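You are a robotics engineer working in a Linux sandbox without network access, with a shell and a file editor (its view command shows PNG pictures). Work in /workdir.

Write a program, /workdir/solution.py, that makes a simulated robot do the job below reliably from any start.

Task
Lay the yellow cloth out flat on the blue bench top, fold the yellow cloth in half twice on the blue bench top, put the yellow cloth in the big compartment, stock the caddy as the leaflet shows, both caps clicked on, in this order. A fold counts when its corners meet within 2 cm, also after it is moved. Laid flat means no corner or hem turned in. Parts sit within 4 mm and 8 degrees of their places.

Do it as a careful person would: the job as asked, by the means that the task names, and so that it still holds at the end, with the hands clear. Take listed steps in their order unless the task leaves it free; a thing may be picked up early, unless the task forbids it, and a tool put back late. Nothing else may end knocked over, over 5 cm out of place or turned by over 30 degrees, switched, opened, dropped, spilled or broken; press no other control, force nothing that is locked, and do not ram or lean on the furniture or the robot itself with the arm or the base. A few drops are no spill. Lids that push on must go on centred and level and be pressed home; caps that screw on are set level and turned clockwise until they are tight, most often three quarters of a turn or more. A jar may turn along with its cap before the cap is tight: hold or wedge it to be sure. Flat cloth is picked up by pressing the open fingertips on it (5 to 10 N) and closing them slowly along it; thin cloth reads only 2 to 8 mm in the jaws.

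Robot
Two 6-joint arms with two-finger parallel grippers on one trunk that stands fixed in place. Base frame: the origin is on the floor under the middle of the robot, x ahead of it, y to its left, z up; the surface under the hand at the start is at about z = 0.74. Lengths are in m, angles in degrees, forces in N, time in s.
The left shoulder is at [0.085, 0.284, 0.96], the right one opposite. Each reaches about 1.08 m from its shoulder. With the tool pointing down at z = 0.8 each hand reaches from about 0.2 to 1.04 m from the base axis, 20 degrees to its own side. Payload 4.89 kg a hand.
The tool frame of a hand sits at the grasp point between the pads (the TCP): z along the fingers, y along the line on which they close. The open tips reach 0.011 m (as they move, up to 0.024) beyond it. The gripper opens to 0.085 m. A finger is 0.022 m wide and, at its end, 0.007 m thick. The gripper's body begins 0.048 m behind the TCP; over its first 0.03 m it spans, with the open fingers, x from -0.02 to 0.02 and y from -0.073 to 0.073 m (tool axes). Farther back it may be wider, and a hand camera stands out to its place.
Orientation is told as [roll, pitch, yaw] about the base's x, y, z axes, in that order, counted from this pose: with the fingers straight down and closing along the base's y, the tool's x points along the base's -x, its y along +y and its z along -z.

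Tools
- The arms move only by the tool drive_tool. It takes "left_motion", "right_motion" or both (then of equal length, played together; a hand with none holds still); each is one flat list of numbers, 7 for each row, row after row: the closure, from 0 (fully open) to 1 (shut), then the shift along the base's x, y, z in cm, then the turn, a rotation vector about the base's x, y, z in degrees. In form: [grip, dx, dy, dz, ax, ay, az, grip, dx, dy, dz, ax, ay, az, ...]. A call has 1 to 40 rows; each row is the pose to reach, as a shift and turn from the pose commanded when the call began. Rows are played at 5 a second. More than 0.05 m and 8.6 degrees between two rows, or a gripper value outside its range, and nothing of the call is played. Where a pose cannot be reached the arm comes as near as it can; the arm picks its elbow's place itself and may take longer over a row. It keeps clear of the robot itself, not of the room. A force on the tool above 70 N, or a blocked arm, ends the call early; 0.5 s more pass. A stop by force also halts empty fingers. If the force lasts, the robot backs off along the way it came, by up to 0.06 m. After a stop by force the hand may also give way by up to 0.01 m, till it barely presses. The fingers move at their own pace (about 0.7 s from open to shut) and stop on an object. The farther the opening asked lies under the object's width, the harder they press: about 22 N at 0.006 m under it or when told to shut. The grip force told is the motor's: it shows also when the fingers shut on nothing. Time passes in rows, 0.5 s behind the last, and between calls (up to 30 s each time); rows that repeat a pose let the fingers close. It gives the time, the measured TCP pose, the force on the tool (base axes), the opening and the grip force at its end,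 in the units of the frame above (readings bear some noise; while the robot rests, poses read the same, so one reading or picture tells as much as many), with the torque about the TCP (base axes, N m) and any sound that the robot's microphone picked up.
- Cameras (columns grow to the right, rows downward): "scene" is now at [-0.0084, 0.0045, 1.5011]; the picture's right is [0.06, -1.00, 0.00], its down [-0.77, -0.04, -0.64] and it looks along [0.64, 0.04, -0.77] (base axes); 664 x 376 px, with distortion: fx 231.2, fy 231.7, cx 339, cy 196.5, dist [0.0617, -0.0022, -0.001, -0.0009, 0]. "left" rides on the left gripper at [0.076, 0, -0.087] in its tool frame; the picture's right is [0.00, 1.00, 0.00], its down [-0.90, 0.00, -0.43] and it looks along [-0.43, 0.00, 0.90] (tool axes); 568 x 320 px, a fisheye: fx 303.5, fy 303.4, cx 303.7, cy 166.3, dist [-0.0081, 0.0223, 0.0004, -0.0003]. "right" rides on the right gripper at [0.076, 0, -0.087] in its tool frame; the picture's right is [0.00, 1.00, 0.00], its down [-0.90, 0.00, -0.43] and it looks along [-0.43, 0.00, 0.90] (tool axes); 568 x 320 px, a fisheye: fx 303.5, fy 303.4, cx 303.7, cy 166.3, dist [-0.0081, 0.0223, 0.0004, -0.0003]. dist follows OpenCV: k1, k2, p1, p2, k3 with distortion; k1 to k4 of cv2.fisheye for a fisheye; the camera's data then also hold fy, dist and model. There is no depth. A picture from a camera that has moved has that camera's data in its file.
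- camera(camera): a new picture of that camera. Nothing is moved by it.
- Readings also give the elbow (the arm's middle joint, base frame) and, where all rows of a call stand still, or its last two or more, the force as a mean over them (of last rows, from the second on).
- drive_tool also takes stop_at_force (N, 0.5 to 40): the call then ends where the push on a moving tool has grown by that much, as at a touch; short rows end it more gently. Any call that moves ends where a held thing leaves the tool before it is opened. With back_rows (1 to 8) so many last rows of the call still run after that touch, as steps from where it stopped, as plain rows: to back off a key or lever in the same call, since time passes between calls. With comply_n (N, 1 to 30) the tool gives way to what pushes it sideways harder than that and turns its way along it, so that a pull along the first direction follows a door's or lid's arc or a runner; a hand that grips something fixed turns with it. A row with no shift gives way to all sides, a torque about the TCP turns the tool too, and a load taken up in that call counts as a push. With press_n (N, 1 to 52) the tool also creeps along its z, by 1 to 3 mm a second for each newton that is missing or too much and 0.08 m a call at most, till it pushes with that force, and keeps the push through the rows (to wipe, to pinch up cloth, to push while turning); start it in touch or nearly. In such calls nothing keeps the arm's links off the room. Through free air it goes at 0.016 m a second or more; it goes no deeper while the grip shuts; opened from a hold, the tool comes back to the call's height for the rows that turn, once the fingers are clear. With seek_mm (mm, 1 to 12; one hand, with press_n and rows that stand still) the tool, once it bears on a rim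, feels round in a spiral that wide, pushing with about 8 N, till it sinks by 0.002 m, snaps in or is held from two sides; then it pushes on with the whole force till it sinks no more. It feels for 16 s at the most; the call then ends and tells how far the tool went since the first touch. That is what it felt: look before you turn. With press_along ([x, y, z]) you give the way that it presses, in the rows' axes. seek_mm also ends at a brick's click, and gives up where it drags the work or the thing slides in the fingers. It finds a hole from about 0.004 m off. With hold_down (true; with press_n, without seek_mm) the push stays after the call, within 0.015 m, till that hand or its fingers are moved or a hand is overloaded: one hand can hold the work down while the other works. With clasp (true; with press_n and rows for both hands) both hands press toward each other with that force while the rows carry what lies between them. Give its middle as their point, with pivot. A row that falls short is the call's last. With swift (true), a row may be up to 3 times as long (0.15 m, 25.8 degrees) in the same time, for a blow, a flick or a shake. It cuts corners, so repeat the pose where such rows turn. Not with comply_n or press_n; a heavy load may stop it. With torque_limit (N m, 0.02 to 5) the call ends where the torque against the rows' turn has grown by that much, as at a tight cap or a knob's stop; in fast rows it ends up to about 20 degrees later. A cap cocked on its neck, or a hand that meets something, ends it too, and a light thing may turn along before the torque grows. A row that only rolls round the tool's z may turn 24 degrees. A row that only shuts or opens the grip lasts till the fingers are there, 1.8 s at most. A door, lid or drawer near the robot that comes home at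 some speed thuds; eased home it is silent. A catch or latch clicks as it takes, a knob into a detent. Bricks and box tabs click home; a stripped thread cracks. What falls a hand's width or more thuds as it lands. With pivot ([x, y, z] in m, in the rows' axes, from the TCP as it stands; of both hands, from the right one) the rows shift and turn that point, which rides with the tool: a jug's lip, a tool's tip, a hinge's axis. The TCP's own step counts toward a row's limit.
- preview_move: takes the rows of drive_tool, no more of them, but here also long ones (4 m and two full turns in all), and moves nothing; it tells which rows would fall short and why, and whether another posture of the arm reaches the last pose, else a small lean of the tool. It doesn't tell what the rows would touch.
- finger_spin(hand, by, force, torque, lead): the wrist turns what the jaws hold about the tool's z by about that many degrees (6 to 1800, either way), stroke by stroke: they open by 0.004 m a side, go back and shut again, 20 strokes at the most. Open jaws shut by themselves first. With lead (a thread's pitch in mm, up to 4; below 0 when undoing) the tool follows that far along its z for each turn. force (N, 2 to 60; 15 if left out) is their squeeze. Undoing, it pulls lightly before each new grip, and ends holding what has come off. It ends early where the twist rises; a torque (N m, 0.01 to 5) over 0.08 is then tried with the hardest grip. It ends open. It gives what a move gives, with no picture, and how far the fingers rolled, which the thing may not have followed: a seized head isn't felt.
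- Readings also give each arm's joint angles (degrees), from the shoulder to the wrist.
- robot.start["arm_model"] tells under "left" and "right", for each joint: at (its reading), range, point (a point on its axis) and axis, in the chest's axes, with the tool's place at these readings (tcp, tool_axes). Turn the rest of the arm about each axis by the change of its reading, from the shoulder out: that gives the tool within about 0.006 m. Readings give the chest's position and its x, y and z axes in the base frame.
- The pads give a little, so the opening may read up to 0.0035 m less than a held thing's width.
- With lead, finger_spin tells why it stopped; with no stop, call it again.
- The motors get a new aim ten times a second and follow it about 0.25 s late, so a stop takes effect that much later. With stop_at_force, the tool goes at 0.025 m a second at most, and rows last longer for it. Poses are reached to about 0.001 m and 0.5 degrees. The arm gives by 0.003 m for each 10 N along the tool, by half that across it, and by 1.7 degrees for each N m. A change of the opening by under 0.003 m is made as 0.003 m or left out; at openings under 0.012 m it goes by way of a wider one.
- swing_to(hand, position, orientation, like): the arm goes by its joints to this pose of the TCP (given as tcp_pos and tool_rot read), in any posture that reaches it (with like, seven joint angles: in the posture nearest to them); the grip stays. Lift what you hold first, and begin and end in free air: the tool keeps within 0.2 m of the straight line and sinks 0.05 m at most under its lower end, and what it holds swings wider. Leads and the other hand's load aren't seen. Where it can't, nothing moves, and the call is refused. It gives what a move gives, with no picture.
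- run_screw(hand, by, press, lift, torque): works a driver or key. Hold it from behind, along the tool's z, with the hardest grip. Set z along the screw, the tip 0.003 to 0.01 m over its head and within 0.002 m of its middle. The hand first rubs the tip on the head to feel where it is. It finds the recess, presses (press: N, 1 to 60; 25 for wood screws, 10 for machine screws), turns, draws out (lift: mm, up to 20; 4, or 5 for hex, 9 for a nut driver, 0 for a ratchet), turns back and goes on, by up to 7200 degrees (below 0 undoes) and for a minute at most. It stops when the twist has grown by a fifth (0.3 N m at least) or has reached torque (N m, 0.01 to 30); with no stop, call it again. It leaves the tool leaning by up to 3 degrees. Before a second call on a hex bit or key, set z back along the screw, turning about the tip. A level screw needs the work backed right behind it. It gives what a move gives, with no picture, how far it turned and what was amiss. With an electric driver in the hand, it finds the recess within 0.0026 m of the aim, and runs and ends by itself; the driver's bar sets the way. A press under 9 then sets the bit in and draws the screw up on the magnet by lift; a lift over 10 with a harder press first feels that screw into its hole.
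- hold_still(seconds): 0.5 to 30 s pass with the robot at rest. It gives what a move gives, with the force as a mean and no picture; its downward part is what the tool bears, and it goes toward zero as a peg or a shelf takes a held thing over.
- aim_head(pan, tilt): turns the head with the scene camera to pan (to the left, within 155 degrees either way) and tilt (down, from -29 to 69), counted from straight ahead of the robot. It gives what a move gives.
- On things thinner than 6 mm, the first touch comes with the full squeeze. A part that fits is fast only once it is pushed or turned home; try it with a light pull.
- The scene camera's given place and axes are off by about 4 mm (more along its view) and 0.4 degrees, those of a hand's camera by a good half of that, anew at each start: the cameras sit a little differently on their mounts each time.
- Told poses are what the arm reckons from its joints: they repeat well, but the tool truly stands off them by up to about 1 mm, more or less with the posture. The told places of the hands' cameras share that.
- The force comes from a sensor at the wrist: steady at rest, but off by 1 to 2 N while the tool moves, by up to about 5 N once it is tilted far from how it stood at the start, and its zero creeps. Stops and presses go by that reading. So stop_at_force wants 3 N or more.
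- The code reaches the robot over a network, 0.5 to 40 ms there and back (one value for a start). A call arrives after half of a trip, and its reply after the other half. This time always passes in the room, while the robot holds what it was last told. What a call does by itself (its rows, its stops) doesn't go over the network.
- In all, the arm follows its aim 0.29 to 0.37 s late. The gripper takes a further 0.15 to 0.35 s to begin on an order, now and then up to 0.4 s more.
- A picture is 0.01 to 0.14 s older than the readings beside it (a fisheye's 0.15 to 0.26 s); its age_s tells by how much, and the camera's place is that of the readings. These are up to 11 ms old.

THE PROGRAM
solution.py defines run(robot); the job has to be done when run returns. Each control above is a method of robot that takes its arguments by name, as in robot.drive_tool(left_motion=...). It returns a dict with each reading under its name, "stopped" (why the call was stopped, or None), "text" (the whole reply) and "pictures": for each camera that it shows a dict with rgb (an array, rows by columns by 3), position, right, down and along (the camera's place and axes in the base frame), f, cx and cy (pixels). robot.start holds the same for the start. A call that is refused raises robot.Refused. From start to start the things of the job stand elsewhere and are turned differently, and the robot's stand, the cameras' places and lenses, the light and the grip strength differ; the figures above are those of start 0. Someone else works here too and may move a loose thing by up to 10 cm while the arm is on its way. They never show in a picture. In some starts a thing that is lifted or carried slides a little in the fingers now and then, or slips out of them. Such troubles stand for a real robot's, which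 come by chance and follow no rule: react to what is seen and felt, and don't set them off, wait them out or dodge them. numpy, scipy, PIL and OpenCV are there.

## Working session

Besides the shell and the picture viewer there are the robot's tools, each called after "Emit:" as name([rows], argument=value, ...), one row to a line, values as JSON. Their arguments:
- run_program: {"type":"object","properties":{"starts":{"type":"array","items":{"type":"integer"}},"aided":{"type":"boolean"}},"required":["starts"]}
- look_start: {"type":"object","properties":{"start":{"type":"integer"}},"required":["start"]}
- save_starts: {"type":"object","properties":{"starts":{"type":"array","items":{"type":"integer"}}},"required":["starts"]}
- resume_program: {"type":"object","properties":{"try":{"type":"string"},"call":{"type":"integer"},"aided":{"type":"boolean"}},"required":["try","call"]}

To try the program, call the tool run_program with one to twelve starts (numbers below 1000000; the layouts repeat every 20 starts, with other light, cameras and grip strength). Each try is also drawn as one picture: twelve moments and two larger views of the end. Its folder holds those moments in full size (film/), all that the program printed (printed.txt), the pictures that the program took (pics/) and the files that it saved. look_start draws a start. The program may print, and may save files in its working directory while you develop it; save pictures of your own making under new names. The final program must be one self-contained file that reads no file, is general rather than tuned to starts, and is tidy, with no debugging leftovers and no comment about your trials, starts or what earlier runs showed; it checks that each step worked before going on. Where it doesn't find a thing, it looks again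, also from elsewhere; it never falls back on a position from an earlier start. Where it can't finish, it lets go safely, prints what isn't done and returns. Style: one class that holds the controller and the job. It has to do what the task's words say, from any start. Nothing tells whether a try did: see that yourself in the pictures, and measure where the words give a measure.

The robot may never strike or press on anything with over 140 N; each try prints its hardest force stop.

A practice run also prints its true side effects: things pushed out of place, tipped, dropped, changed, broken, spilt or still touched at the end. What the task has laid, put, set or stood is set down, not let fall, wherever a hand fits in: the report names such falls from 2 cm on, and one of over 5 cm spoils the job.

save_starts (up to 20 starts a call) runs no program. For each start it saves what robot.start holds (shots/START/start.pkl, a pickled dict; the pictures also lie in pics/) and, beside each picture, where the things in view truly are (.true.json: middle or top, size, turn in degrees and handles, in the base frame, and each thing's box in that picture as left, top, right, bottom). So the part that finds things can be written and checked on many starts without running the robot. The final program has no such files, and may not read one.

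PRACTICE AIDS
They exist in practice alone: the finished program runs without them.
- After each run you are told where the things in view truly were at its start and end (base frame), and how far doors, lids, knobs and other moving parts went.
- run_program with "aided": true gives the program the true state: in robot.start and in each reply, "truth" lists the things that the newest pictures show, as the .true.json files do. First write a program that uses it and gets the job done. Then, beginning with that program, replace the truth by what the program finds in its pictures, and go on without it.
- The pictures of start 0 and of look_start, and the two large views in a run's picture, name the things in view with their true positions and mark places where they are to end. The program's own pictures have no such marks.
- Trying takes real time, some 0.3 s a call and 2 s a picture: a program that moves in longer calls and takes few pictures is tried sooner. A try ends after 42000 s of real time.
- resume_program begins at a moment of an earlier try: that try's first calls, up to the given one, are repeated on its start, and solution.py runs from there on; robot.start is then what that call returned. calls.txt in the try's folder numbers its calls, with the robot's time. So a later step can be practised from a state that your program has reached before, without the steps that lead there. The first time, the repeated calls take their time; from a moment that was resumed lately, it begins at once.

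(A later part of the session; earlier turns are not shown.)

```bash
cd /workdir && cat dev/x47base.py dev/x47.py dev/x44.py; cat dev/e41.py; ls
```

```text
def setup(j,p):
    p.show=False; j.obstacles=lambda: np.array([[.6,.1,.77]])
    j.zone=np.array([j.pos['right'][0]+.15,j.pos['right'][1]+.03]); j.free[:]=True
    j.grip={'left':1.0,'right':1.0}
    return way(yaw_of(j.rot['left'])-90)
def note(j,p,t,cam='right'):
    j.look(cam); log('RES',t,cs(p),mx(p),'top %.0f'%(1e3*(p.truth['yellow cloth']['top_z']-.74)),'F',f3(j.force('right'),1))
def survey(j,p,t):
    c=j.survey_cloth(); log('RES survey',t,f3(c.quad.sides*1e3,0) if c.quad else None,cs(p),mx(p)); return c

def smooth(j,p,end,outward,L=.07,G=.066,tilt=2,N=5,level=True):
    pin=end-L*outward
    rots=j.pinch_turns({'right':(pin+L/2*outward,outward,.06)})
    if not rots: log('RES no turn'); return
    rot=rots['right']; dip=.011*abs(rot.apply([1,0,0])[2])
    def row(gap,up=0,t=tilt):
        lean=leaned(yawed(0),outward,t)
        return xyz(pin,BENCH_Z+4*CLOTH_THICK+dip+up)+lean.apply(xyz(outward*gap/2,0)+tip_reach(gap)*rot.apply(UP)),lean*rot,closure(gap)
    j.travel({'right':row(.0145,.04)},.85)
    j.follow({'right':row(.0145,.003)},step=.008)
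    gaps=np.linspace(.0145,G,1+math.floor((G-.0145)/.0033))
    rows=[row(.0145,.003)]*4+[row(g,.003) for g in gaps]+[row(G,.003)]+([row(G,.003,-1)]*3 if level else [])
    j.drive({'right':[(g,pos,r) for pos,r,g in rows]},press_n=N,press_along=[0,0,-1])
    note(j,p,'stroked')
    j.follow({'right':(j.pos['right']+.05*UP,)},step=.015)
    note(j,p,f'smoothed d {heading(outward):.0f} tilt {tilt} N {N}')
def halved(j,p):
    p.show=True; j.obstacles=lambda: np.array([[.6,.3,.77]]); j.free[:]=True; j.zone=np.array([.5,-.3])
    j.look('right'); C=corners(p)[:,:2]
    j.cloth_at=(C.mean(0)+[.07,0],.3); j.zone=C.mean(0)+[.15,0]
    c=j.survey_cloth()
    j.bench_edge=p.truth['blue bench top']['top'][0]-.40
    log('RES edge',j.bench_edge,cs(p))
    watch2(j,p,pics=False)
    return c
def stroke(j,p,c,**k):
    far_left,near_left,near_right,far_right=corners_from(c,way(90))
    right,near=unit(near_right-near_left),unit(near_right-far_right)
    smooth(j,p,near_right,unit(right+.8*near),**k)
def two(p):
    C=corners(p); C=C[np.argsort(-C[:,1])[:2]] if not hasattr(p,'idx') else C[p.idx]
    return ''.join(f3(((c-[EDGE,Y0,.74])*[-1,1,1])*1000,0) for c in C)
def prep(j,p):
    global EDGE,Y0,HEM
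    p.show=False; j.obstacles=lambda: np.array([[.6,.3,.77]]); j.free[:]=True
    j.look('right'); C=corners(p); p.idx=np.sort(np.argsort(-C[:,1])[:2])
    j.cloth_at=(C[:,:2].mean(0)+[.07,0],.3); j.zone=C[:,:2].mean(0)+[.15,0]
    cloth=j.survey_cloth()
    EDGE=j.bench_edge=p.truth['blue bench top']['top'][0]-.40
    far_left, near_left, near_right, far_right = corners_from(cloth, way(90))
    outward = unit(far_left + CLOTH / 2 * unit(near_left - far_left) - near_right); near = across(outward)
    HEM = crossing(reach_of(cloth, far_left + .105 * near, outward, 0.008), near, np.array([j.bench_edge - SCOOP_TRACK, 0]), way(90)); Y0=HEM[1]
    log('RES start',f3(HEM),two(p),cs(p))
    j.travel({"left": (xyz(far_left + [0.06, 0.2], 1.0), yawed(heading(outward)+90))}, 1.0)
    return cloth
def st(aside,up,out,opening=.082,head=STRIP_HEADING,twist=12): return {'right':lower_tip_at(xyz(HEM+[-out,aside],BENCH_Z+up),scooping(way(head),52,twist),opening)}
def trial(j,p,name,path,leave=True):
    j.travel(st(*path[0]),.83)
    j.follow(st(*path[1]),step=.015,stop_at_force=8)
    for q in path[2:]:
        j.follow(st(*q),step=.005,stop_at_force=8); log('RES',name,q,two(p),f3(j.force('right'),1))
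    j.look('right')
    if leave:
        j.follow(st(-.028,-.02,.002),st(-.026,-.046,0),st(.014,-.046,0),st(.014,.04,0),step=.012); log('RES',name,'left',two(p))
def fold_with(j,p,path,full=True):
    global HEM_SCOOP
    cloth=prep(j,p); HEM_SCOOP=path; hem_scoop.__defaults__=((0.082,),path)
    def scoop(hem):
        S=hem_scoop(hem); j.travel(S[0],.9); j.follow(S[1],step=.012,stop_at_force=8)
        for q,s in zip(path[2:],S[2:]):
            j.follow(s,step=.005,stop_at_force=8); log('RES',q,two(p),f3(j.force('right'),1))
        j.follow(*hem_scoop(hem, (0.07, 0.058, 0.046, 0.035, 0.025, 0.015, 0.015, 0, 0), HEM_SCOOP[-1:]), step=0.02)
        log('RES shut %.1f'%(1e3*j.gap('right')),two(p),'tip',f3((j.tip_of('right')-[EDGE,Y0,.74])*[-1e3,1e3,1e3],0)); j.look('right')
        if not full: raise SystemExit
        return j.gap("right") > 1.6 * CLOTH_THICK
    j.scoop=scoop; ol=j.open_and_leave
    def leave(*a):
        log('RES held %.1f %.1f'%(1e3*j.gap('left'),1e3*j.gap('right')),cs(p),tips(j)); ol(*a)
    j.open_and_leave=leave
    j.fold_again(cloth); survey(j,p,'folded')
def setup(j,p):
    p.show=False; j.obstacles=lambda: np.array([[.6,.1,.77]])
    j.zone=np.array([j.pos['right'][0]+.15,j.pos['right'][1]+.03]); j.free[:]=True
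    j.grip={'left':1.0,'right':1.0}
    return way(yaw_of(j.rot['left'])-90)
def note(j,p,t,cam='right'):
    j.look(cam); log('RES',t,cs(p),mx(p),'top %.0f'%(1e3*(p.truth['yellow cloth']['top_z']-.74)),'F',f3(j.force('right'),1))
def survey(j,p,t):
    c=j.survey_cloth(); log('RES survey',t,f3(c.quad.sides*1e3,0) if c.quad else None,cs(p),mx(p)); return c

def smooth(j,p,end,outward,L=.07,G=.066,tilt=2,N=5,level=True):
    pin=end-L*outward
    rots=j.pinch_turns({'right':(pin+L/2*outward,outward,.06)})
    if not rots: log('RES no turn'); return
    rot=rots['right']; dip=.011*abs(rot.apply([1,0,0])[2])
    def row(gap,up=0,t=tilt):
        lean=leaned(yawed(0),outward,t)
        return xyz(pin,BENCH_Z+4*CLOTH_THICK+dip+up)+lean.apply(xyz(outward*gap/2,0)+tip_reach(gap)*rot.apply(UP)),lean*rot,closure(gap)
    j.travel({'right':row(.0145,.04)},.85)
    j.follow({'right':row(.0145,.003)},step=.008)
    gaps=np.linspace(.0145,G,1+math.floor((G-.0145)/.0033))
    rows=[row(.0145,.003)]*4+[row(g,.003) for g in gaps]+[row(G,.003)]+([row(G,.003,-1)]*3 if level else [])
    j.drive({'right':[(g,pos,r) for pos,r,g in rows]},press_n=N,press_along=[0,0,-1])
    note(j,p,'stroked')
    j.follow({'right':(j.pos['right']+.05*UP,)},step=.015)
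    note(j,p,f'smoothed d {heading(outward):.0f} tilt {tilt} N {N}')
def halved(j,p):
    p.show=True; j.obstacles=lambda: np.array([[.6,.3,.77]]); j.free[:]=True; j.zone=np.array([.5,-.3])
    j.look('right'); C=corners(p)[:,:2]
    j.cloth_at=(C.mean(0)+[.07,0],.3); j.zone=C.mean(0)+[.15,0]
    c=j.survey_cloth()
    j.bench_edge=p.truth['blue bench top']['top'][0]-.40
    log('RES edge',j.bench_edge,cs(p))
    watch2(j,p,pics=False)
    return c
def stroke(j,p,c,**k):
    far_left,near_left,near_right,far_right=corners_from(c,way(90))
    right,near=unit(near_right-near_left),unit(near_right-far_right)
    smooth(j,p,near_right,unit(right+.8*near),**k)
def two(p):
    C=corners(p); C=C[np.argsort(-C[:,1])[:2]] if not hasattr(p,'idx') else C[p.idx]
    return ''.join(f3(((c-[EDGE,Y0,.74])*[-1,1,1])*1000,0) for c in C)
def prep(j,p):
    global EDGE,Y0,HEM
    p.show=False; j.obstacles=lambda: np.array([[.6,.3,.77]]); j.free[:]=True
    j.look('right'); C=corners(p); p.idx=np.sort(np.argsort(-C[:,1])[:2])
    j.cloth_at=(C[:,:2].mean(0)+[.07,0],.3); j.zone=C[:,:2].mean(0)+[.15,0]
    cloth=j.survey_cloth()
    EDGE=j.bench_edge=p.truth['blue bench top']['top'][0]-.40
    far_left, near_left, near_right, far_right = corners_from(cloth, way(90))
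    outward = unit(far_left + CLOTH / 2 * unit(near_left - far_left) - near_right); near = across(outward)
    HEM = crossing(reach_of(cloth, far_left + .105 * near, outward, 0.008), near, np.array([j.bench_edge - SCOOP_TRACK, 0]), way(90)); Y0=HEM[1]
    log('RES start',f3(HEM),two(p),cs(p))
    j.travel({"left": (xyz(far_left + [0.06, 0.2], 1.0), yawed(heading(outward)+90))}, 1.0)
    return cloth
def st(aside,up,out,opening=.082,head=STRIP_HEADING,twist=12): return {'right':lower_tip_at(xyz(HEM+[-out,aside],BENCH_Z+up),scooping(way(head),52,twist),opening)}
def trial(j,p,name,path,leave=True):
    j.travel(st(*path[0]),.83)
    j.follow(st(*path[1]),step=.015,stop_at_force=8)
    for q in path[2:]:
        j.follow(st(*q),step=.005,stop_at_force=8); log('RES',name,q,two(p),f3(j.force('right'),1))
    j.look('right')
    if leave:
        j.follow(st(-.028,-.02,.002),st(-.026,-.046,0),st(.014,-.046,0),st(.014,.04,0),step=.012); log('RES',name,'left',two(p))
def fold_with(j,p,path,full=True):
    global HEM_SCOOP
    cloth=prep(j,p); HEM_SCOOP=path; hem_scoop.__defaults__=((0.082,),path)
    def scoop(hem):
        S=hem_scoop(hem); j.travel(S[0],.9); j.follow(S[1],step=.012,stop_at_force=8)
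        for q,s in zip(path[2:],S[2:]):
            j.follow(s,step=.005,stop_at_force=8); log('RES',q,two(p),f3(j.force('right'),1))
        j.follow(*hem_scoop(hem, (0.07, 0.058, 0.046, 0.035, 0.025, 0.015, 0.015, 0, 0), HEM_SCOOP[-1:]), step=0.02)
        log('RES shut %.1f'%(1e3*j.gap('right')),two(p),'tip',f3((j.tip_of('right')-[EDGE,Y0,.74])*[-1e3,1e3,1e3],0)); j.look('right')
        if not full: raise SystemExit
        return j.gap("right") > 1.6 * CLOTH_THICK
    j.scoop=scoop; ol=j.open_and_leave
    def leave(*a):
        log('RES held %.1f %.1f'%(1e3*j.gap('left'),1e3*j.gap('right')),cs(p),tips(j)); ol(*a)
    j.open_and_leave=leave
    j.fold_again(cloth); survey(j,p,'folded')
V={86:((.014,.04,0),(.014,-.048,0),(-.028,-.048,-.002),(-.028,-.029,-.002),(-.025,-.010,.011),(-.03,.002,.005)),
   87:((.014,.04,0),(.014,-.052,0),(-.035,-.052,-.002),(-.035,-.034,-.002),(-.029,-.012,.012),(-.032,.002,.008))}
def exp(j,p): fold_with(j,p,V[RUN])
def setup(j,p):
    p.show=False; j.obstacles=lambda: np.array([[.6,.1,.77]])
    j.zone=np.array([j.pos['right'][0]+.15,j.pos['right'][1]+.03]); j.free[:]=True
    j.grip={'left':1.0,'right':1.0}
    return way(yaw_of(j.rot['left'])-90)
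def note(j,p,t,cam='right'):
    j.look(cam); log('RES',t,cs(p),mx(p),'top %.0f'%(1e3*(p.truth['yellow cloth']['top_z']-.74)),'F',f3(j.force('right'),1))
def survey(j,p,t):
    c=j.survey_cloth(); log('RES survey',t,f3(c.quad.sides*1e3,0) if c.quad else None,cs(p),mx(p)); return c

def smooth(j,p,end,outward,L=.07,G=.066,tilt=2,N=5,level=True):
    pin=end-L*outward
    rots=j.pinch_turns({'right':(pin+L/2*outward,outward,.06)})
    if not rots: log('RES no turn'); return
    rot=rots['right']; dip=.011*abs(rot.apply([1,0,0])[2])
    def row(gap,up=0,t=tilt):
        lean=leaned(yawed(0),outward,t)
        return xyz(pin,BENCH_Z+4*CLOTH_THICK+dip+up)+lean.apply(xyz(outward*gap/2,0)+tip_reach(gap)*rot.apply(UP)),lean*rot,closure(gap)
    j.travel({'right':row(.0145,.04)},.85)
    j.follow({'right':row(.0145,.003)},step=.008)
    gaps=np.linspace(.0145,G,1+math.floor((G-.0145)/.0033))
    rows=[row(.0145,.003)]*4+[row(g,.003) for g in gaps]+[row(G,.003)]+([row(G,.003,-1)]*3 if level else [])
    j.drive({'right':[(g,pos,r) for pos,r,g in rows]},press_n=N,press_along=[0,0,-1])
    note(j,p,'stroked')
    j.follow({'right':(j.pos['right']+.05*UP,)},step=.015)
    note(j,p,f'smoothed d {heading(outward):.0f} tilt {tilt} N {N}')
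def release(j,p):
    outward=setup(j,p); T=j.tip_of('right')
    j.open_and_leave(HANDS,.024,-.035*outward)
    j.cloth_at=T[:2]+.05*outward-.05*across(outward),.2
    return survey(j,p,'released')

def exp(j,p):
    c=release(j,p)
    j.park('left')
    OLD=((0.014,0.04,0),(0.014,-0.044,0),(-0.024,-0.044,0),(-0.024,-0.017,0),(-0.03,0.002,0))
    for e in (.28,.275,.27):
        out=[]
        for y in (-.24,-.195,-.15,-.1,-.05,0):
            hem=np.array([e-.017,y]); r=''
            for path in (OLD,HEM_SCOOP):
                S=hem_scoop(hem,path=path); r+='+' if j.can_follow(j.route(S[0],.9)+S) else '-'
            out.append(f'{y}:{r}')
        log('RES edge',e,*out)
    j.bench_edge=.28; j.zone=np.array([.47,-.3]); j.free[:]=True; j.lays=iter(range(3)); watch(j,p)
    j.lay_flat(); j.survey_cloth()
import numpy as np, itertools
C={212:[[0.516, 0.105, 0.751], [0.516, 0.108, 0.759], [0.516, 0.108, 0.763], [0.516, 0.109, 0.749]],
213:[[0.567, 0.263, 0.749], [0.571, 0.262, 0.751], [0.566, 0.26, 0.75], [0.566, 0.277, 0.757]],
214:[[0.577, 0.076, 0.749], [0.577, 0.075, 0.751], [0.581, 0.072, 0.758], [0.584, 0.082, 0.76]],
215:[[0.641, 0.127, 0.765], [0.641, 0.129, 0.752], [0.643, 0.127, 0.753], [0.66, 0.146, 0.763]],
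216:[[0.544, 0.306, 0.749], [0.545, 0.308, 0.751], [0.548, 0.303, 0.752], [0.551, 0.305, 0.754]],
217:[[0.499, 0.104, 0.765], [0.499, 0.103, 0.752], [0.5, 0.1, 0.753], [0.497, 0.103, 0.759]],
218:[[0.584, 0.213, 0.753], [0.593, 0.211, 0.749], [0.595, 0.208, 0.75], [0.582, 0.213, 0.751]],
219:[[0.542, 0.245, 0.751], [0.541, 0.245, 0.756], [0.539, 0.248, 0.759], [0.543, 0.248, 0.75]],
220:[[0.584, 0.229, 0.751], [0.6, 0.269, 0.771], [0.581, 0.232, 0.764], [0.575, 0.234, 0.749]],
221:[[0.495, 0.105, 0.756], [0.493, 0.107, 0.749], [0.494, 0.108, 0.765], [0.49, 0.107, 0.759]],
222:[[0.639, 0.2, 0.749], [0.639, 0.198, 0.75], [0.641, 0.194, 0.753], [0.644, 0.194, 0.755]],
223:[[0.489, 0.207, 0.749], [0.49, 0.208, 0.751], [0.497, 0.205, 0.754], [0.497, 0.213, 0.756]]}
for k,c in C.items():
    c=np.array(c)
    d3=[np.linalg.norm(a-b)*1e3 for a,b in itertools.combinations(c,2)]
    d2=[np.linalg.norm((a-b)[:2])*1e3 for a,b in itertools.combinations(c,2)]
    print(k,'3D',np.round(d3,0),round(max(d3),1),'2D',round(max(d2),1))
__pycache__
build.sh
dev
pics
runs
shots
solution.py
src
start0
tmp
```

```bash
cd /workdir && sed -n 140,345p src/50_cloth.py
```

```text
        empty = list(grasps)
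        for attempt in range(2):
            self.follow(station(empty, 0.015), step=0.02)
            if not self.follow(station(empty, 0.0025 if layers else 0.004), step=0.005):
                break
            if unmoved and not attempt and any(has_moved(unmoved, self.look(hand), grasps[hand][0]) for hand in empty):
                break
            self.drive({hand: self.closing_rows(hand, grasps[hand], rots[hand], layers, slides[hand]) for hand in empty},
                       press_n=7 + 2 * attempt, press_along=[0, 0, -1])
            self.follow({hand: (self.tip_of(hand) + lifts[hand] + TIP * rots[hand].apply(UP), rots[hand]) for hand in empty},
                        step=0.012)
            empty = [hand for hand in grasps if not self.has_cloth(hand)]
            if not empty:
                return True
            self.follow(station(empty, 0.025))
        self.follow(station(grasps, 0.01, opening=False), step=0.012)
        self.let_go(grasps)
        return False

    def let_go(self, hands, opening=0.04):
        """Open the hands and lift them clear; cloth that is still held up is first brought down on the free bench."""
        tips = {hand: self.tip_of(hand) for hand in hands}
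        if any(self.has_cloth(hand) and (tip[2] > BENCH_Z + 0.04 or tip[0] < self.bench_edge + 0.03) for hand, tip in tips.items()):
            shift = xyz(self.zone - np.mean(list(tips.values()), 0)[:2], 0)
            self.carry(*({hand: tips_at(hand, xyz(tip + share * shift, max(tip[2], 0.9)), self.rot[hand])
                          for hand, tip in tips.items()} for share in (0, 1)))
            self.carry({hand: tips_at(hand, xyz(self.tip_of(hand), BENCH_Z + 0.015), self.rot[hand]) for hand in hands})
        self.open_and_leave(hands, opening)

    def open_and_leave(self, hands, opening, onward=(0, 0)):
        self.follow({hand: (None, None, closure(opening)) for hand in hands})
        self.follow(*({hand: tips_at(hand, self.tip_of(hand) + xyz(onward, up), self.rot[hand]) for hand in hands}
                      for up in (0.01, 0.06)), step=0.015)

    def carry(self, *stations, step=0.03):
        """Follow stations with the cloth; if a hand loses it on the way, go on with the other."""
        for station in [None] + [stations[-1]] * 2:
            if self.follow(*(stations if station is None else [station]), step=step):
                return True
            if max(np.linalg.norm(self.force(hand)) for hand in stations[0]) > 15:
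                break
        return False

    def swing_cloth(self, middle, line, height):
        """Lift the held cloth and take both hands, as one, to a middle, with the left toward a heading."""
        tips, rots = {hand: self.tip_of(hand) for hand in HANDS}, dict(self.rot)
        start = (tips["left"] + tips["right"]) / 2
        turn = wrap(line - heading(tips["left"] - tips["right"]))
        stations = []
        for share in np.linspace(0, 1, 5):
            z = min(height, start[2] + 0.13 + 1.5 * share * (height - start[2]))
            centre, rot = xyz(start + share * (xyz(middle, 0) - start), z), yawed(share * turn)
            stations.append({hand: tips_at(hand, centre + xyz(rot.apply(tips[hand] - start), 0), rot * rots[hand])
                             for hand in HANDS})
        return self.carry(*stations), {hand: yawed(turn) * rots[hand] for hand in HANDS}

    def pull_taut(self):
        """Draw the hands apart till the cloth between them is straight."""
        line = unit(self.tip_of("left") - self.tip_of("right"))
        more = line * (0.37 - dist(self.tip_of("left"), self.tip_of("right"))) / 2
        self.follow({hand: (self.pos[hand] + SIDE[hand] * more,) for hand in HANDS}, step=0.0013, stop_at_force=3)
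        tension = max((self.force("right") - self.force("left")) @ line / 2, 0)
        self.follow({hand: (self.pos[hand] - SIDE[hand] * line * (0.001 + 0.0005 * tension),) for hand in HANDS})

    def lay_down(self, stations, step):
        """Lower the hanging cloth while drawing it forward, so that it trails flat behind the hands."""
        return self.carry(stations[0]) and self.carry(*stations[1:], step=step)

    def over_edge(self, end):
        """Where the cloth waits, still over the bench, before it is drawn over the near edge to a place."""
        return np.array([self.bench_edge + 0.12, end[1]])

    def edge_stations(self, ends, rots, forward, height):
        """The way out past the bench's near edge, down, and on to the hands' ends; the edge smooths what trails over it.
        Where the left wrist would meet the right arm out there, the hands lean more and keep to the left."""
        back = np.mean([end[0] for end in ends.values()]) - self.bench_edge
        for lean, aside in ((10, 0.0), (30, 0.0), (30, 0.015), (30, 0.03), (30, 0.05), (30, 0.075)):
            out = (back + 0.06, height, lean), (back + 0.06, 0.04, 30), (back, 0.018, 30)
            if self.can_follow(lay_stations(ends, rots, forward, out, aside - 0.008)):
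                break
        onward = (max(back - 0.15, 0.015), 0.015, 0), (0, 0.013, 0)
        return lay_stations(ends, rots, forward, out, aside) + lay_stations(ends, rots, forward, onward)

    def pair_ends(self, middle, line):
        half = way(line) * dist(self.tip_of("left")[:2], self.tip_of("right")[:2]) / 2
        return {hand: middle + SIDE[hand] * half for hand in HANDS}

    # ------------------------------------------------------------ laying the cloth flat

    def point_grasp(self, cloth, corner):
        """A pinch across a pointed place, short of its tip, where both fingers find cloth."""
        closing = across(corner.inward)
        for depth in np.arange(0.016 + 0.014 * (corner.odds > 0.2), 0.045, 0.002):
            spot = corner.at + depth * corner.inward
            if read_map(cloth.grid, cloth.mask, [spot + 0.024 * closing, spot - 0.024 * closing]).min() > 0.5:
                return spot, closing, 0.045
        return corner.at + 0.028 * corner.inward, closing, 0.06

    def hem_grasp(self, cloth, corner, other, outward):
        """A pinch across a straight piece of hem, near a corner but clear of its tip; None if there is no such piece."""
        line = unit(other - corner)
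        along, out = (cloth.edge - corner) @ line, (cloth.edge - corner) @ outward
        for inset in np.arange(0.03, 0.075, 0.006):
            hem = out[(np.abs(out) < 0.04) & (np.abs(along - inset) < 0.011)]
            if len(hem) and np.ptp(hem) < 0.006:
                return corner + inset * line + (hem.max() - 0.015) * outward, outward, 0.04
        return None

    def cloth_holds(self, cloth, tried, crosswise, stubborn):
        """Ways to hold the cloth with both hands: their worth, the grasps, the side's outward direction, if it is a hem.

        Of a cloth that is nearly spread, the hem is preferred that is likely to be turned, as the sides next to it are short.
        A corner that stays turned in is made to trail, best over the bench's edge."""
        sides = []
        if cloth.quad and cloth.spread > 0.72:
            ends = [SimpleNamespace(at=at, odds=max(corner.odds * (dist(corner.at, at) < 0.015) for corner in cloth.corners))
                    for at in cloth.quad.corners]
            sides = [(*pair, k) for k in range(4) for pair in itertools.permutations((ends[k], ends[(k + 1) % 4]))]
        for a, b, side in sides + [(a, b, None) for a, b in itertools.permutations(cloth.corners, 2)]:
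            apart, hem, line, is_side = dist(a.at, b.at), runs_along(cloth, a.at, b.at), unit(a.at - b.at), side is not None
            if apart < 0.14 or line[1] < -0.25:
                continue
            outward = across(line) * np.sign(across(line) @ (a.at - cloth.centre))
            worth = (a.odds + 0.06 + 0.3 * is_side) * (b.odds + 0.06 + 0.3 * is_side) * (1 + 2 * hem ** 2)
            worth *= 0.15 + math.exp(-((CLOTH - apart) / 0.05) ** 2) if cloth.spread > 0.6 else min(apart, 0.24)
            worth *= (0.05 if apart > 1.05 * CLOTH else 1) * (1 + 0.3 * line[1] + 0.1 * line[0])
            held_last = hem * outward @ self.laid_toward
            worth *= 4 ** -held_last * (0.05 if held_last > 0.7 and cloth.spread > 0.93 else 1)
            worth *= 0.1 + line[0] ** 2 if crosswise else 1
            if is_side and cloth.spread > 0.93 and stubborn and cloth.quad.blunt.max() > 0.009:
                worth *= 1 if (np.argmax(cloth.quad.blunt) - side) % 4 < 2 else 60 if outward @ across(line) < 0 else 20
            elif is_side and cloth.spread > 0.93:
                worth *= math.exp((CLOTH - cloth.quad.sides[[side - 1, side - 3]].min()) / 0.006)
            worth *= 0.4 ** sum(dist(corner.at, spot) < 0.04 for corner in (a, b) for spot in tried)
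            grasps = [self.hem_grasp(cloth, one.at, other.at, outward) for one, other in ((a, b), (b, a))]
            true_hem = hem > 0.9 and abs(apart / CLOTH - 0.97) < 0.06 and min(a.odds, b.odds) > 0.25
            if all(grasps) and (true_hem or is_side and hem > 0.7 and 0.8 < apart / CLOTH < 1.06):
                yield worth * (10 if cloth.spread > 0.72 else 1.5), grasps, outward, True
            elif not is_side:
                yield worth, [self.point_grasp(cloth, corner) for corner in (a, b)], outward, False

    def choose_hold(self, cloth, tried, crosswise, stubborn):
        """The best hold within reach: grasps, rotations, which way to lay the cloth the same side up, and if it is a hem.

        A hold that is crosswise to the last one opens the folds which that one kept."""
        holds = sorted(self.cloth_holds(cloth, tried, crosswise, stubborn), key=lambda hold: -hold[0])
        for _, (left, right), outward, by_hem in holds[:10]:
            grasps, turn = {"left": left, "right": right}, wrap(90 - heading(left[0] - right[0]))
            on_bench = read_map(self.free_grid, self.free, [left[0], right[0]]).min() > 0.5
            rots = on_bench and self.pinch_turns(grasps, turn, 0.0 if by_hem else GATHER)
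            if not rots:
                continue
            poses = {hand: self.pinch_pose(grasps[hand], rots[hand], 0, 0) for hand in HANDS}
            slide = xyz(unit(right[0] - left[0]), 0) * (0.0 if by_hem else GATHER + 0.008)
            slid = {hand: (pos + SIDE[hand] * slide, rot) for hand, (pos, rot) in poses.items()}
            if self.can_follow(self.route(poses, 0.9) + [slid]):
                return grasps, rots, way(0 if way(heading(outward) + turn)[0] > 0 else 180), by_hem
        return None

    def iron(self, strokes, rots):
        """Press the shut fingertips lightly on the cloth and stroke it out, for {hand: (start, stroke)}."""
        self.follow(*({hand: (*tips_at(hand, xyz(start, BENCH_Z + up), rots[hand]), 1.0) for hand, (start, _) in strokes.items()}
                      for up in (0.04, 0.03, 0.004)), step=0.012)
        self.drive({hand: [(1.0, self.pos[hand] + share * xyz(stroke, 0), self.rot[hand])
                           for share in (0, 0, 0, 0, 0.25, 0.5, 0.75, 1)] for hand, (_, stroke) in strokes.items()},
                   press_n=4, press_along=[0, 0, -1])
        self.follow({hand: (self.pos[hand] + 0.06 * UP,) for hand in strokes}, step=0.02)

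    def spread_out(self, forward, by_hem):
        """Hang the pinched cloth between the hands and lay it on the free piece of bench, the held side leading."""
        path = LAY_BY_HEM if by_hem else LAY_BY_POINTS
        back, up, _ = path[0]
        end = self.zone + forward * (CLOTH / 2 - HEM_BITE)
        lifted, rots = self.swing_cloth(self.over_edge(end) if forward[0] > 0 else end - back * forward, 90, BENCH_Z + up)
        if lifted and all(map(self.has_cloth, HANDS)):
            self.pull_taut()
        ends = self.pair_ends(end, 90)
        if forward[0] < 0:
            stations = lay_stations(ends, rots, forward, path)
        elif all(map(self.has_cloth, HANDS)):
            stations = self.edge_stations(ends, rots, forward, up) + lay_stations(ends, rots, forward, path[-1:])
        else:
            stations = lay_stations(ends, rots, forward, ((end[0] - self.over_edge(end)[0], up, 0),) + path[-2:])
        laid = lifted and self.lay_down(stations, 0.02)
        self.let_go(HANDS, 0.045)
        if laid and by_hem:
            self.iron({hand: (self.tip_of(hand)[:2] + 0.008 * forward, 0.042 * forward + [0, 0.004 * SIDE[hand]])
                       for hand in HANDS}, dict(self.rot))
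        self.cloth_at, self.laid_toward = (self.zone, CLOTH + 0.03), forward

    def shake_out(self, cloth, tried, doubled):
        """Lift the cloth by one place with one hand and draw it out on the free piece of bench.

        A corner's pinch would keep a doubled cloth doubled, so that is lifted by the middle of its top layer."""
        corners = sorted(cloth.corners, key=lambda corner: sum(dist(corner.at, spot) < 0.04 for spot in tried) - corner.odds)
        middle = cloth.grid.xy.reshape(-1, 2)[np.argmax(ndimage.distance_transform_edt(cloth.mask))]
        places = [(middle, (middle, way(90), TOP_LAYER))] * doubled
        for place, grasp in places + [(corner.at, self.point_grasp(cloth, corner)) for corner in corners]:
            hand = "right" if place[1] < self.zone[1] + 0.3 else "left"
            grasps = {hand: grasp}
            rots = self.pinch_turns(grasps)
            if rots:
                break
        else:
            return
        tried.append(place)
```

```bash
cd /workdir && cat src/20_clothvis.py; grep -n "def hem_scoop" -B32 -A22 src/10_geom.py
```

```text
# ---------------------------------------------------------------- seeing the cloth

def yellowness(rgb):
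    """Above 0 on yellow, about 0 on grey and below 0 on blue, whatever the brightness."""
    r, g, b = np.moveaxis(rgb, -1, 0)
    return (np.minimum(r, g) - b) / (r + g + b + 30)


def is_bench(rgb, blueness=0.055):
    r, g, b = np.moveaxis(rgb, -1, 0)
    return ((b - r) / (r + g + b + 30) > blueness) & (g > r) & (b > 25)


def cloth_mask(rgb, step):
    """The cloth in a picture from above with cells of this size."""
    smooth = cv2.GaussianBlur(rgb, (0, 0), max(0.5, 0.0008 / step))
    yellow = yellowness(smooth)
    hue = smooth[..., 1] / (smooth[..., 0] + 1)
    parts = [m for m in blobs((yellow > 0.17) & (hue > 0.55), 0.0006 / step ** 2) if np.median(hue[m]) > 0.62]
    if not parts:
        return np.zeros(yellow.shape, bool)
    main = max(parts, key=lambda m: m.sum() * min(np.median(hue[m]) - 0.6, 0.1))
    near = grown(main, max(1, 0.003 / step))
    return ndimage.binary_fill_holes(main | (near & (yellow > 0.09)))


def outline(grid, mask):
    """The mask's outer edge, anticlockwise, with a point every millimetre."""
    found = cv2.findContours(mask.astype(np.uint8), cv2.RETR_EXTERNAL, cv2.CHAIN_APPROX_NONE)[0]
    edge = max(found, key=len)[:, 0, ::-1] * grid.step + grid.corner
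    edge = ndimage.gaussian_filter1d(edge, 1.0, axis=0, mode="wrap")
    if np.sum(edge[:, 0] * np.roll(edge[:, 1], -1) - edge[:, 1] * np.roll(edge[:, 0], -1)) < 0:
        edge = edge[::-1]
    edge = np.vstack([edge, edge[:1]])
    run = np.r_[0, np.cumsum(np.linalg.norm(np.diff(edge, axis=0), axis=1))]
    marks = np.arange(0, run[-1], 0.001)
    return np.stack([np.interp(marks, run, edge[:, k]) for k in range(2)], -1)


def fit_line(points):
    """A line through the points: a point on it, its direction (first to last) and the worst miss."""
    middle = points.mean(0)
    direction = np.linalg.eigh((points - middle).T @ (points - middle))[1][:, 1]
    direction = direction * np.sign(direction @ (points[-1] - points[0]) + 1e-12)
    return middle, direction, float(np.abs((points - middle) @ across(direction)).max())


def crossing(p, u, q, v):
    return p + u * ((q - p) @ across(v)) / (u @ across(v) + 1e-12)


def outline_corners(edge, bare):
    """The pointed places of an outline. bare(points) tells where the cloth is seen to end."""
    count, span = len(edge), 10
    back, forth = unit(np.roll(edge, span, 0) - edge), unit(np.roll(edge, -span, 0) - edge)
    angle = np.degrees(np.arctan2(forth[:, 0] * back[:, 1] - forth[:, 1] * back[:, 0], (back * forth).sum(1))) % 360
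    outside = edge + 0.005 * unit((np.roll(edge, -2, 0) - np.roll(edge, 2, 0)) @ [[0, -1], [1, 0]])
    free = bare(outside) > 0.5
    corners = []
    for i in np.flatnonzero((angle < 140) & (angle <= ndimage.minimum_filter1d(angle, 17, mode="wrap"))):
        if free[(i + np.arange(-9, 10)) % count].mean() < 0.75:
            continue
        arms = []
        for side in (1, -1):
            points = edge[(i + side * np.arange(3, 28)) % count]
            length = 9
            while length + 3 < len(points) and fit_line(points[:length + 3])[2] < 0.001 + 0.012 * length / 1000:
                length += 3
            arms.append(fit_line(points[:length])[:2])
        (p, u), (q, v) = arms
        opening = math.degrees(math.atan2(across(u) @ v, u @ v)) % 360
        tip = crossing(p, u, q, v) if 25 < opening < 155 else edge[i]
        blunt = float(np.linalg.norm(edge[(i + np.arange(-6, 7)) % count] - tip, axis=1).min())
        corners.append(SimpleNamespace(at=tip if blunt < 0.004 else edge[i], inward=unit(u + v), angle=opening))
    return corners


def picture_corners(view, grid):
    """The cloth's mask, where there is none for sure, and its outline's corners, as one picture shows them."""
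    mask = cloth_mask(from_above(view, grid), grid.step)
    bare = (read_picture(view.valid, project(view, at_height(grid.xy, BENCH_Z))) > 0.9) & ~mask
    return mask, bare, outline_corners(outline(grid, mask), lambda p: read_map(grid, bare, p)) if mask.any() else []


def sight_lines_meet(first, p, second, q):
    """Where the lines from two cameras to points of the bench come closest, and how close."""
    u, v = unit(xyz(p, BENCH_Z) - first.origin), unit(xyz(q, BENCH_Z) - second.origin)
    s, t = np.linalg.lstsq(np.stack([u, -v], 1), second.origin - first.origin, rcond=None)[0]
    a, b = first.origin + s * u, second.origin + t * v
    return (a + b) / 2, dist(a, b)


def see_cloth(views, centre):
    """The cloth's footprint and pointed places, with their heights, from two pictures."""
    grid = make_grid(centre, 0.3, 0.001)
    (mask_a, bare_a, corners_a), (mask_b, bare_b, corners_b) = (picture_corners(v, grid) for v in views)
    parts = blobs((mask_a | mask_b) & ~bare_a & ~bare_b, 1500)
    if not parts:
        return None
    pairs = []
    for a, b in itertools.product(corners_a, corners_b):
        point, miss = sight_lines_meet(views[0], a.at, views[1], b.at)
        height = point[2] - BENCH_Z
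        if miss < 0.004 and -0.008 < height < 0.06 and a.inward @ b.inward > 0.75:
            pairs.append((miss + 0.05 * abs(height), a, b, point))
    corners, used = [], set()
    for _, a, b, point in sorted(pairs, key=lambda pair: pair[0]):
        if id(a) not in used and id(b) not in used:
            used |= {id(a), id(b)}
            corners.append(SimpleNamespace(at=point[:2], inward=unit(a.inward + b.inward),
                                           odds=true_corner_odds((a.angle + b.angle) / 2, point[2] - BENCH_Z)))
    mask, edge = parts[0], outline(grid, parts[0])
    centre = grid.xy[mask].mean(0)
    for angle in range(0, 360, 30):
        tip = edge[np.argmax(edge @ way(angle))]
        if all(dist(tip, corner.at) > 0.03 for corner in corners):
            near = grid.xy[mask & (np.linalg.norm(grid.xy - tip, axis=-1) < 0.03)]
            corners.append(SimpleNamespace(at=tip, inward=unit(near.mean(0) - tip), odds=0.0))
    return SimpleNamespace(grid=grid, mask=mask, edge=edge, corners=corners, centre=centre, quad=fit_quad(edge),
                           spread=mask.sum() * (grid.step / CLOTH) ** 2)


def true_corner_odds(angle, height):
    """How likely a pointed place is one of the cloth's own corners: those tend to be sharp and to lie low."""
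    return 1 / (1 + math.exp(0.055 * (angle - 90) + 260 * np.clip(height, 0, 0.012) - 1.1))


def fit_quad(edge):
    """Four straight sides for an outline: their corners, anticlockwise, and how far the outline strays from them."""
    corners = cv2.boxPoints(cv2.minAreaRect(np.float32(1000 * edge))).astype(float) / 1000
    if across(corners[1] - corners[0]) @ (corners[2] - corners[1]) < 0:
        corners = corners[::-1]
    for _ in range(2):
        lines = []
        for a, b in zip(corners, np.roll(corners, -1, 0)):
            along, inward = seen_from(np.r_[a, heading(b - a)], edge).T
            points = edge[(np.abs(along / dist(a, b) - 0.5) < 0.4) & (np.abs(inward) < 0.03)]
            if len(points) < 0.5 * dist(a, b) / 0.001:
                return None
            lines.append(fit_line(points))
        corners = np.array([crossing(*before[:2], *line[:2]) for before, line in zip(lines[-1:] + lines, lines)])
    return SimpleNamespace(corners=corners, sides=np.linalg.norm(np.roll(corners, -1, 0) - corners, axis=1),
                           wavy=max(line[2] for line in lines),
                           blunt=np.linalg.norm(edge - corners[:, None], axis=-1).min(1))


def corners_from(cloth, facing):
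    """The corners of the cloth's outline, anticlockwise, beginning with the side that faces a direction."""
    corners = cloth.quad.corners
    return np.roll(corners, -np.argmax(unit(np.roll(corners, -1, 0) - corners) @ across(facing)), 0)


def reach_of(cloth, start, direction, breadth=0.012):
    """Where the cloth ends on a track that leads from a place in a direction."""
    along, aside = seen_from(np.r_[start, heading(direction)], cloth.edge).T
    return start + along[np.abs(aside) < max(breadth, np.abs(aside).min() + 0.004)].max() * direction


def drift_seen(view, end, direction):
    """How far the cloth's outline has gone in a direction from where it ended, as a picture shows it; nil where it doesn't."""
    track = np.arange(-0.016, 0.016, 0.0002)[:, None] * direction
    yellow = yellowness(read_picture(view.rgb, project(view, at_height(end + track, BENCH_Z + 0.002)))) > 0.1
    return track[np.flatnonzero(yellow).max()] if yellow.any() and not yellow[-1] else np.zeros(2)


def is_flat(cloth, leeway):
    """Tells if the cloth lies flat, no corner or hem turned in; the more leeway, the more its tips may curl."""
    quad = cloth.quad
    return (quad is not None and cloth.spread > 0.992 - 0.003 * leeway
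            and quad.sides.min() > CLOTH - 0.007 - 0.001 * leeway and np.ptp(quad.sides) < 0.01 + 0.0008 * leeway
            and quad.blunt.max() < 0.0065 + 0.0013 * leeway and quad.wavy < 0.0045 + 0.001 * leeway)


def is_folded(cloth):
    """Tells if the outline is about that of a cloth folded twice, however untidily."""
    return cloth.quad is not None and cloth.quad.wavy < 0.015 and np.abs(cloth.quad.sides - CLOTH / 2).max() < 0.04


def is_halved(cloth):
    """Tells if the outline is that of a cloth folded once; the end that overhangs the bench may droop."""
    quad = cloth.quad
    if quad is None or quad.wavy > 0.014:
        return False
    excess = np.sort(quad.sides) - CLOTH * np.array([0.5, 0.5, 1, 1])
    return -0.02 < excess.min() and excess.max() < 0.017


def is_quartered(cloth, raised=0.0):
    """Tells if the outline is as square and as small as corners that meet leave it; lying raised, it looks larger."""
    quad = cloth.quad
    return (quad is not None and quad.wavy < 0.007 and np.ptp(quad.sides) < 0.02
            and abs(quad.sides.max() / (1 + raised / SURVEY_HEIGHT) - CLOTH / 2) < 0.013)


def runs_along(cloth, a, b):
    """The share of the straight line between two places that follows the cloth's outline."""
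    line = np.linspace(a, b, 20)
    return float((np.linalg.norm(line[:, None] - cloth.edge[::3], axis=-1).min(1) < 0.009).mean())


def has_moved(cloth, view, spot):
    """Tells if a picture shows the cloth's outline near a spot elsewhere than it was."""
    grid = make_grid(spot, 0.08, 0.002)
    top, was = from_above(view, grid, BENCH_Z + 0.003), read_map(cloth.grid, cloth.mask, grid.xy) > 0.5
    seen = read_picture(view.valid, project(view, at_height(grid.xy, BENCH_Z + 0.003))) > 0.9
    return bool(shrunk(seen & np.where(was, is_bench(top), yellowness(top) > 0.17), 3).sum() > 25)
148-            break
149-    return best[1]
150-
151-
152-def tips_at(hand, tip, rot):
153-    """The pose that has the shut fingertips at a place, leaning as far as the reach needs."""
154-    rot = within_reach(hand, tip + TIP * rot.apply(UP), rot, slack=0.02)
155-    return tip + TIP * rot.apply(UP), rot
156-
157-
158-def tips_over(hand, tip, rot):
159-    """Like tips_at, but raised by as much as a leaning hand's lower fingertip sinks when it opens a little."""
160-    rot = tips_at(hand, tip, rot)[1]
161-    return tips_at(hand, tip + 0.012 * np.abs(rot.inv().apply(UP)[:2]).sum() * UP, rot)
162-
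163-
164-def lay_stations(ends, rots, forward, path, aside=0.0):
165-    """The hands' poses along a way of laying the cloth down, which leads forward to {hand: its end}."""
166-    return [{hand: tips_at(hand, xyz(end - back * forward + [0, aside], BENCH_Z + up), leaned(rots[hand], -forward, lean))
167-             for hand, end in ends.items()} for back, up, lean in path]
168-
169-
170-def scooping(facing, lean, twist=0):
171-    """The rotation of a hand that leans over and points at a side of the cloth; a twist raises its camera."""
172-    return leaned(yawed(heading(facing) - 90), -facing, lean) * yawed(twist)
173-
174-
175-def lower_tip_at(tip, rot, opening):
176-    """The pose and closure of a scooping hand that has its lower fingertip at a place."""
177-    return tip + rot.apply([0, -max(opening, 0.006) / 2, tip_reach(max(opening, 0.011))]), rot, closure(opening)
178-
179-
180:def hem_scoop(hem, openings=(0.082,), path=HEM_SCOOP):
181-    """The right hand's stations for getting in under the halved cloth's end."""
182-    return [{"right": lower_tip_at(xyz(hem + [-out, aside], BENCH_Z + up), scooping(way(STRIP_HEADING), 52, 12), opening)}
183-            for aside, up, out in path for opening in openings]
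184-
185-
186-def fold_scoop(corner, middle, facing, lean):
187-    """The left hand's stations for getting in under the corner of the outer fold and along it to its middle."""
188-    tips = [xyz(corner + [0, aside], BENCH_Z + up) for aside, up in FOLD_SCOOP]
189-    dip = [{"left": lower_tip_at(tip, scooping(way(92), lean), 0.032 / math.sin(math.radians(lean)))} for tip in tips]
190-    return dip + [{"left": lower_tip_at(tips[-1] + xyz(middle - corner, 0), scooping(facing, lean), 0.045)}]
191-
192-
193-# ---------------------------------------------------------------- cameras
194-
195-def finger_shadow(view, pos, rot, opening):
196-    """The pixels that a hand's own fingers hide."""
197-    shadow = np.zeros(view.rgb.shape[:2], np.uint8)
198-    half, tip = opening / 2, -tip_reach(opening)
199-    pieces = ([(0.011, half, half + 0.0075, tip), (0.011, half, half + 0.012, tip + 0.036)],
200-              [(0.013, half + 0.002, half + 0.022, tip + 0.035), (0.018, half, half + 0.04, tip + 0.06)])
201-    for side, piece in itertools.product((1, -1), pieces):
202-        points = [(x, side * y, z) for wide, *ys, z in piece for x in (-wide, wide) for y in ys]
```

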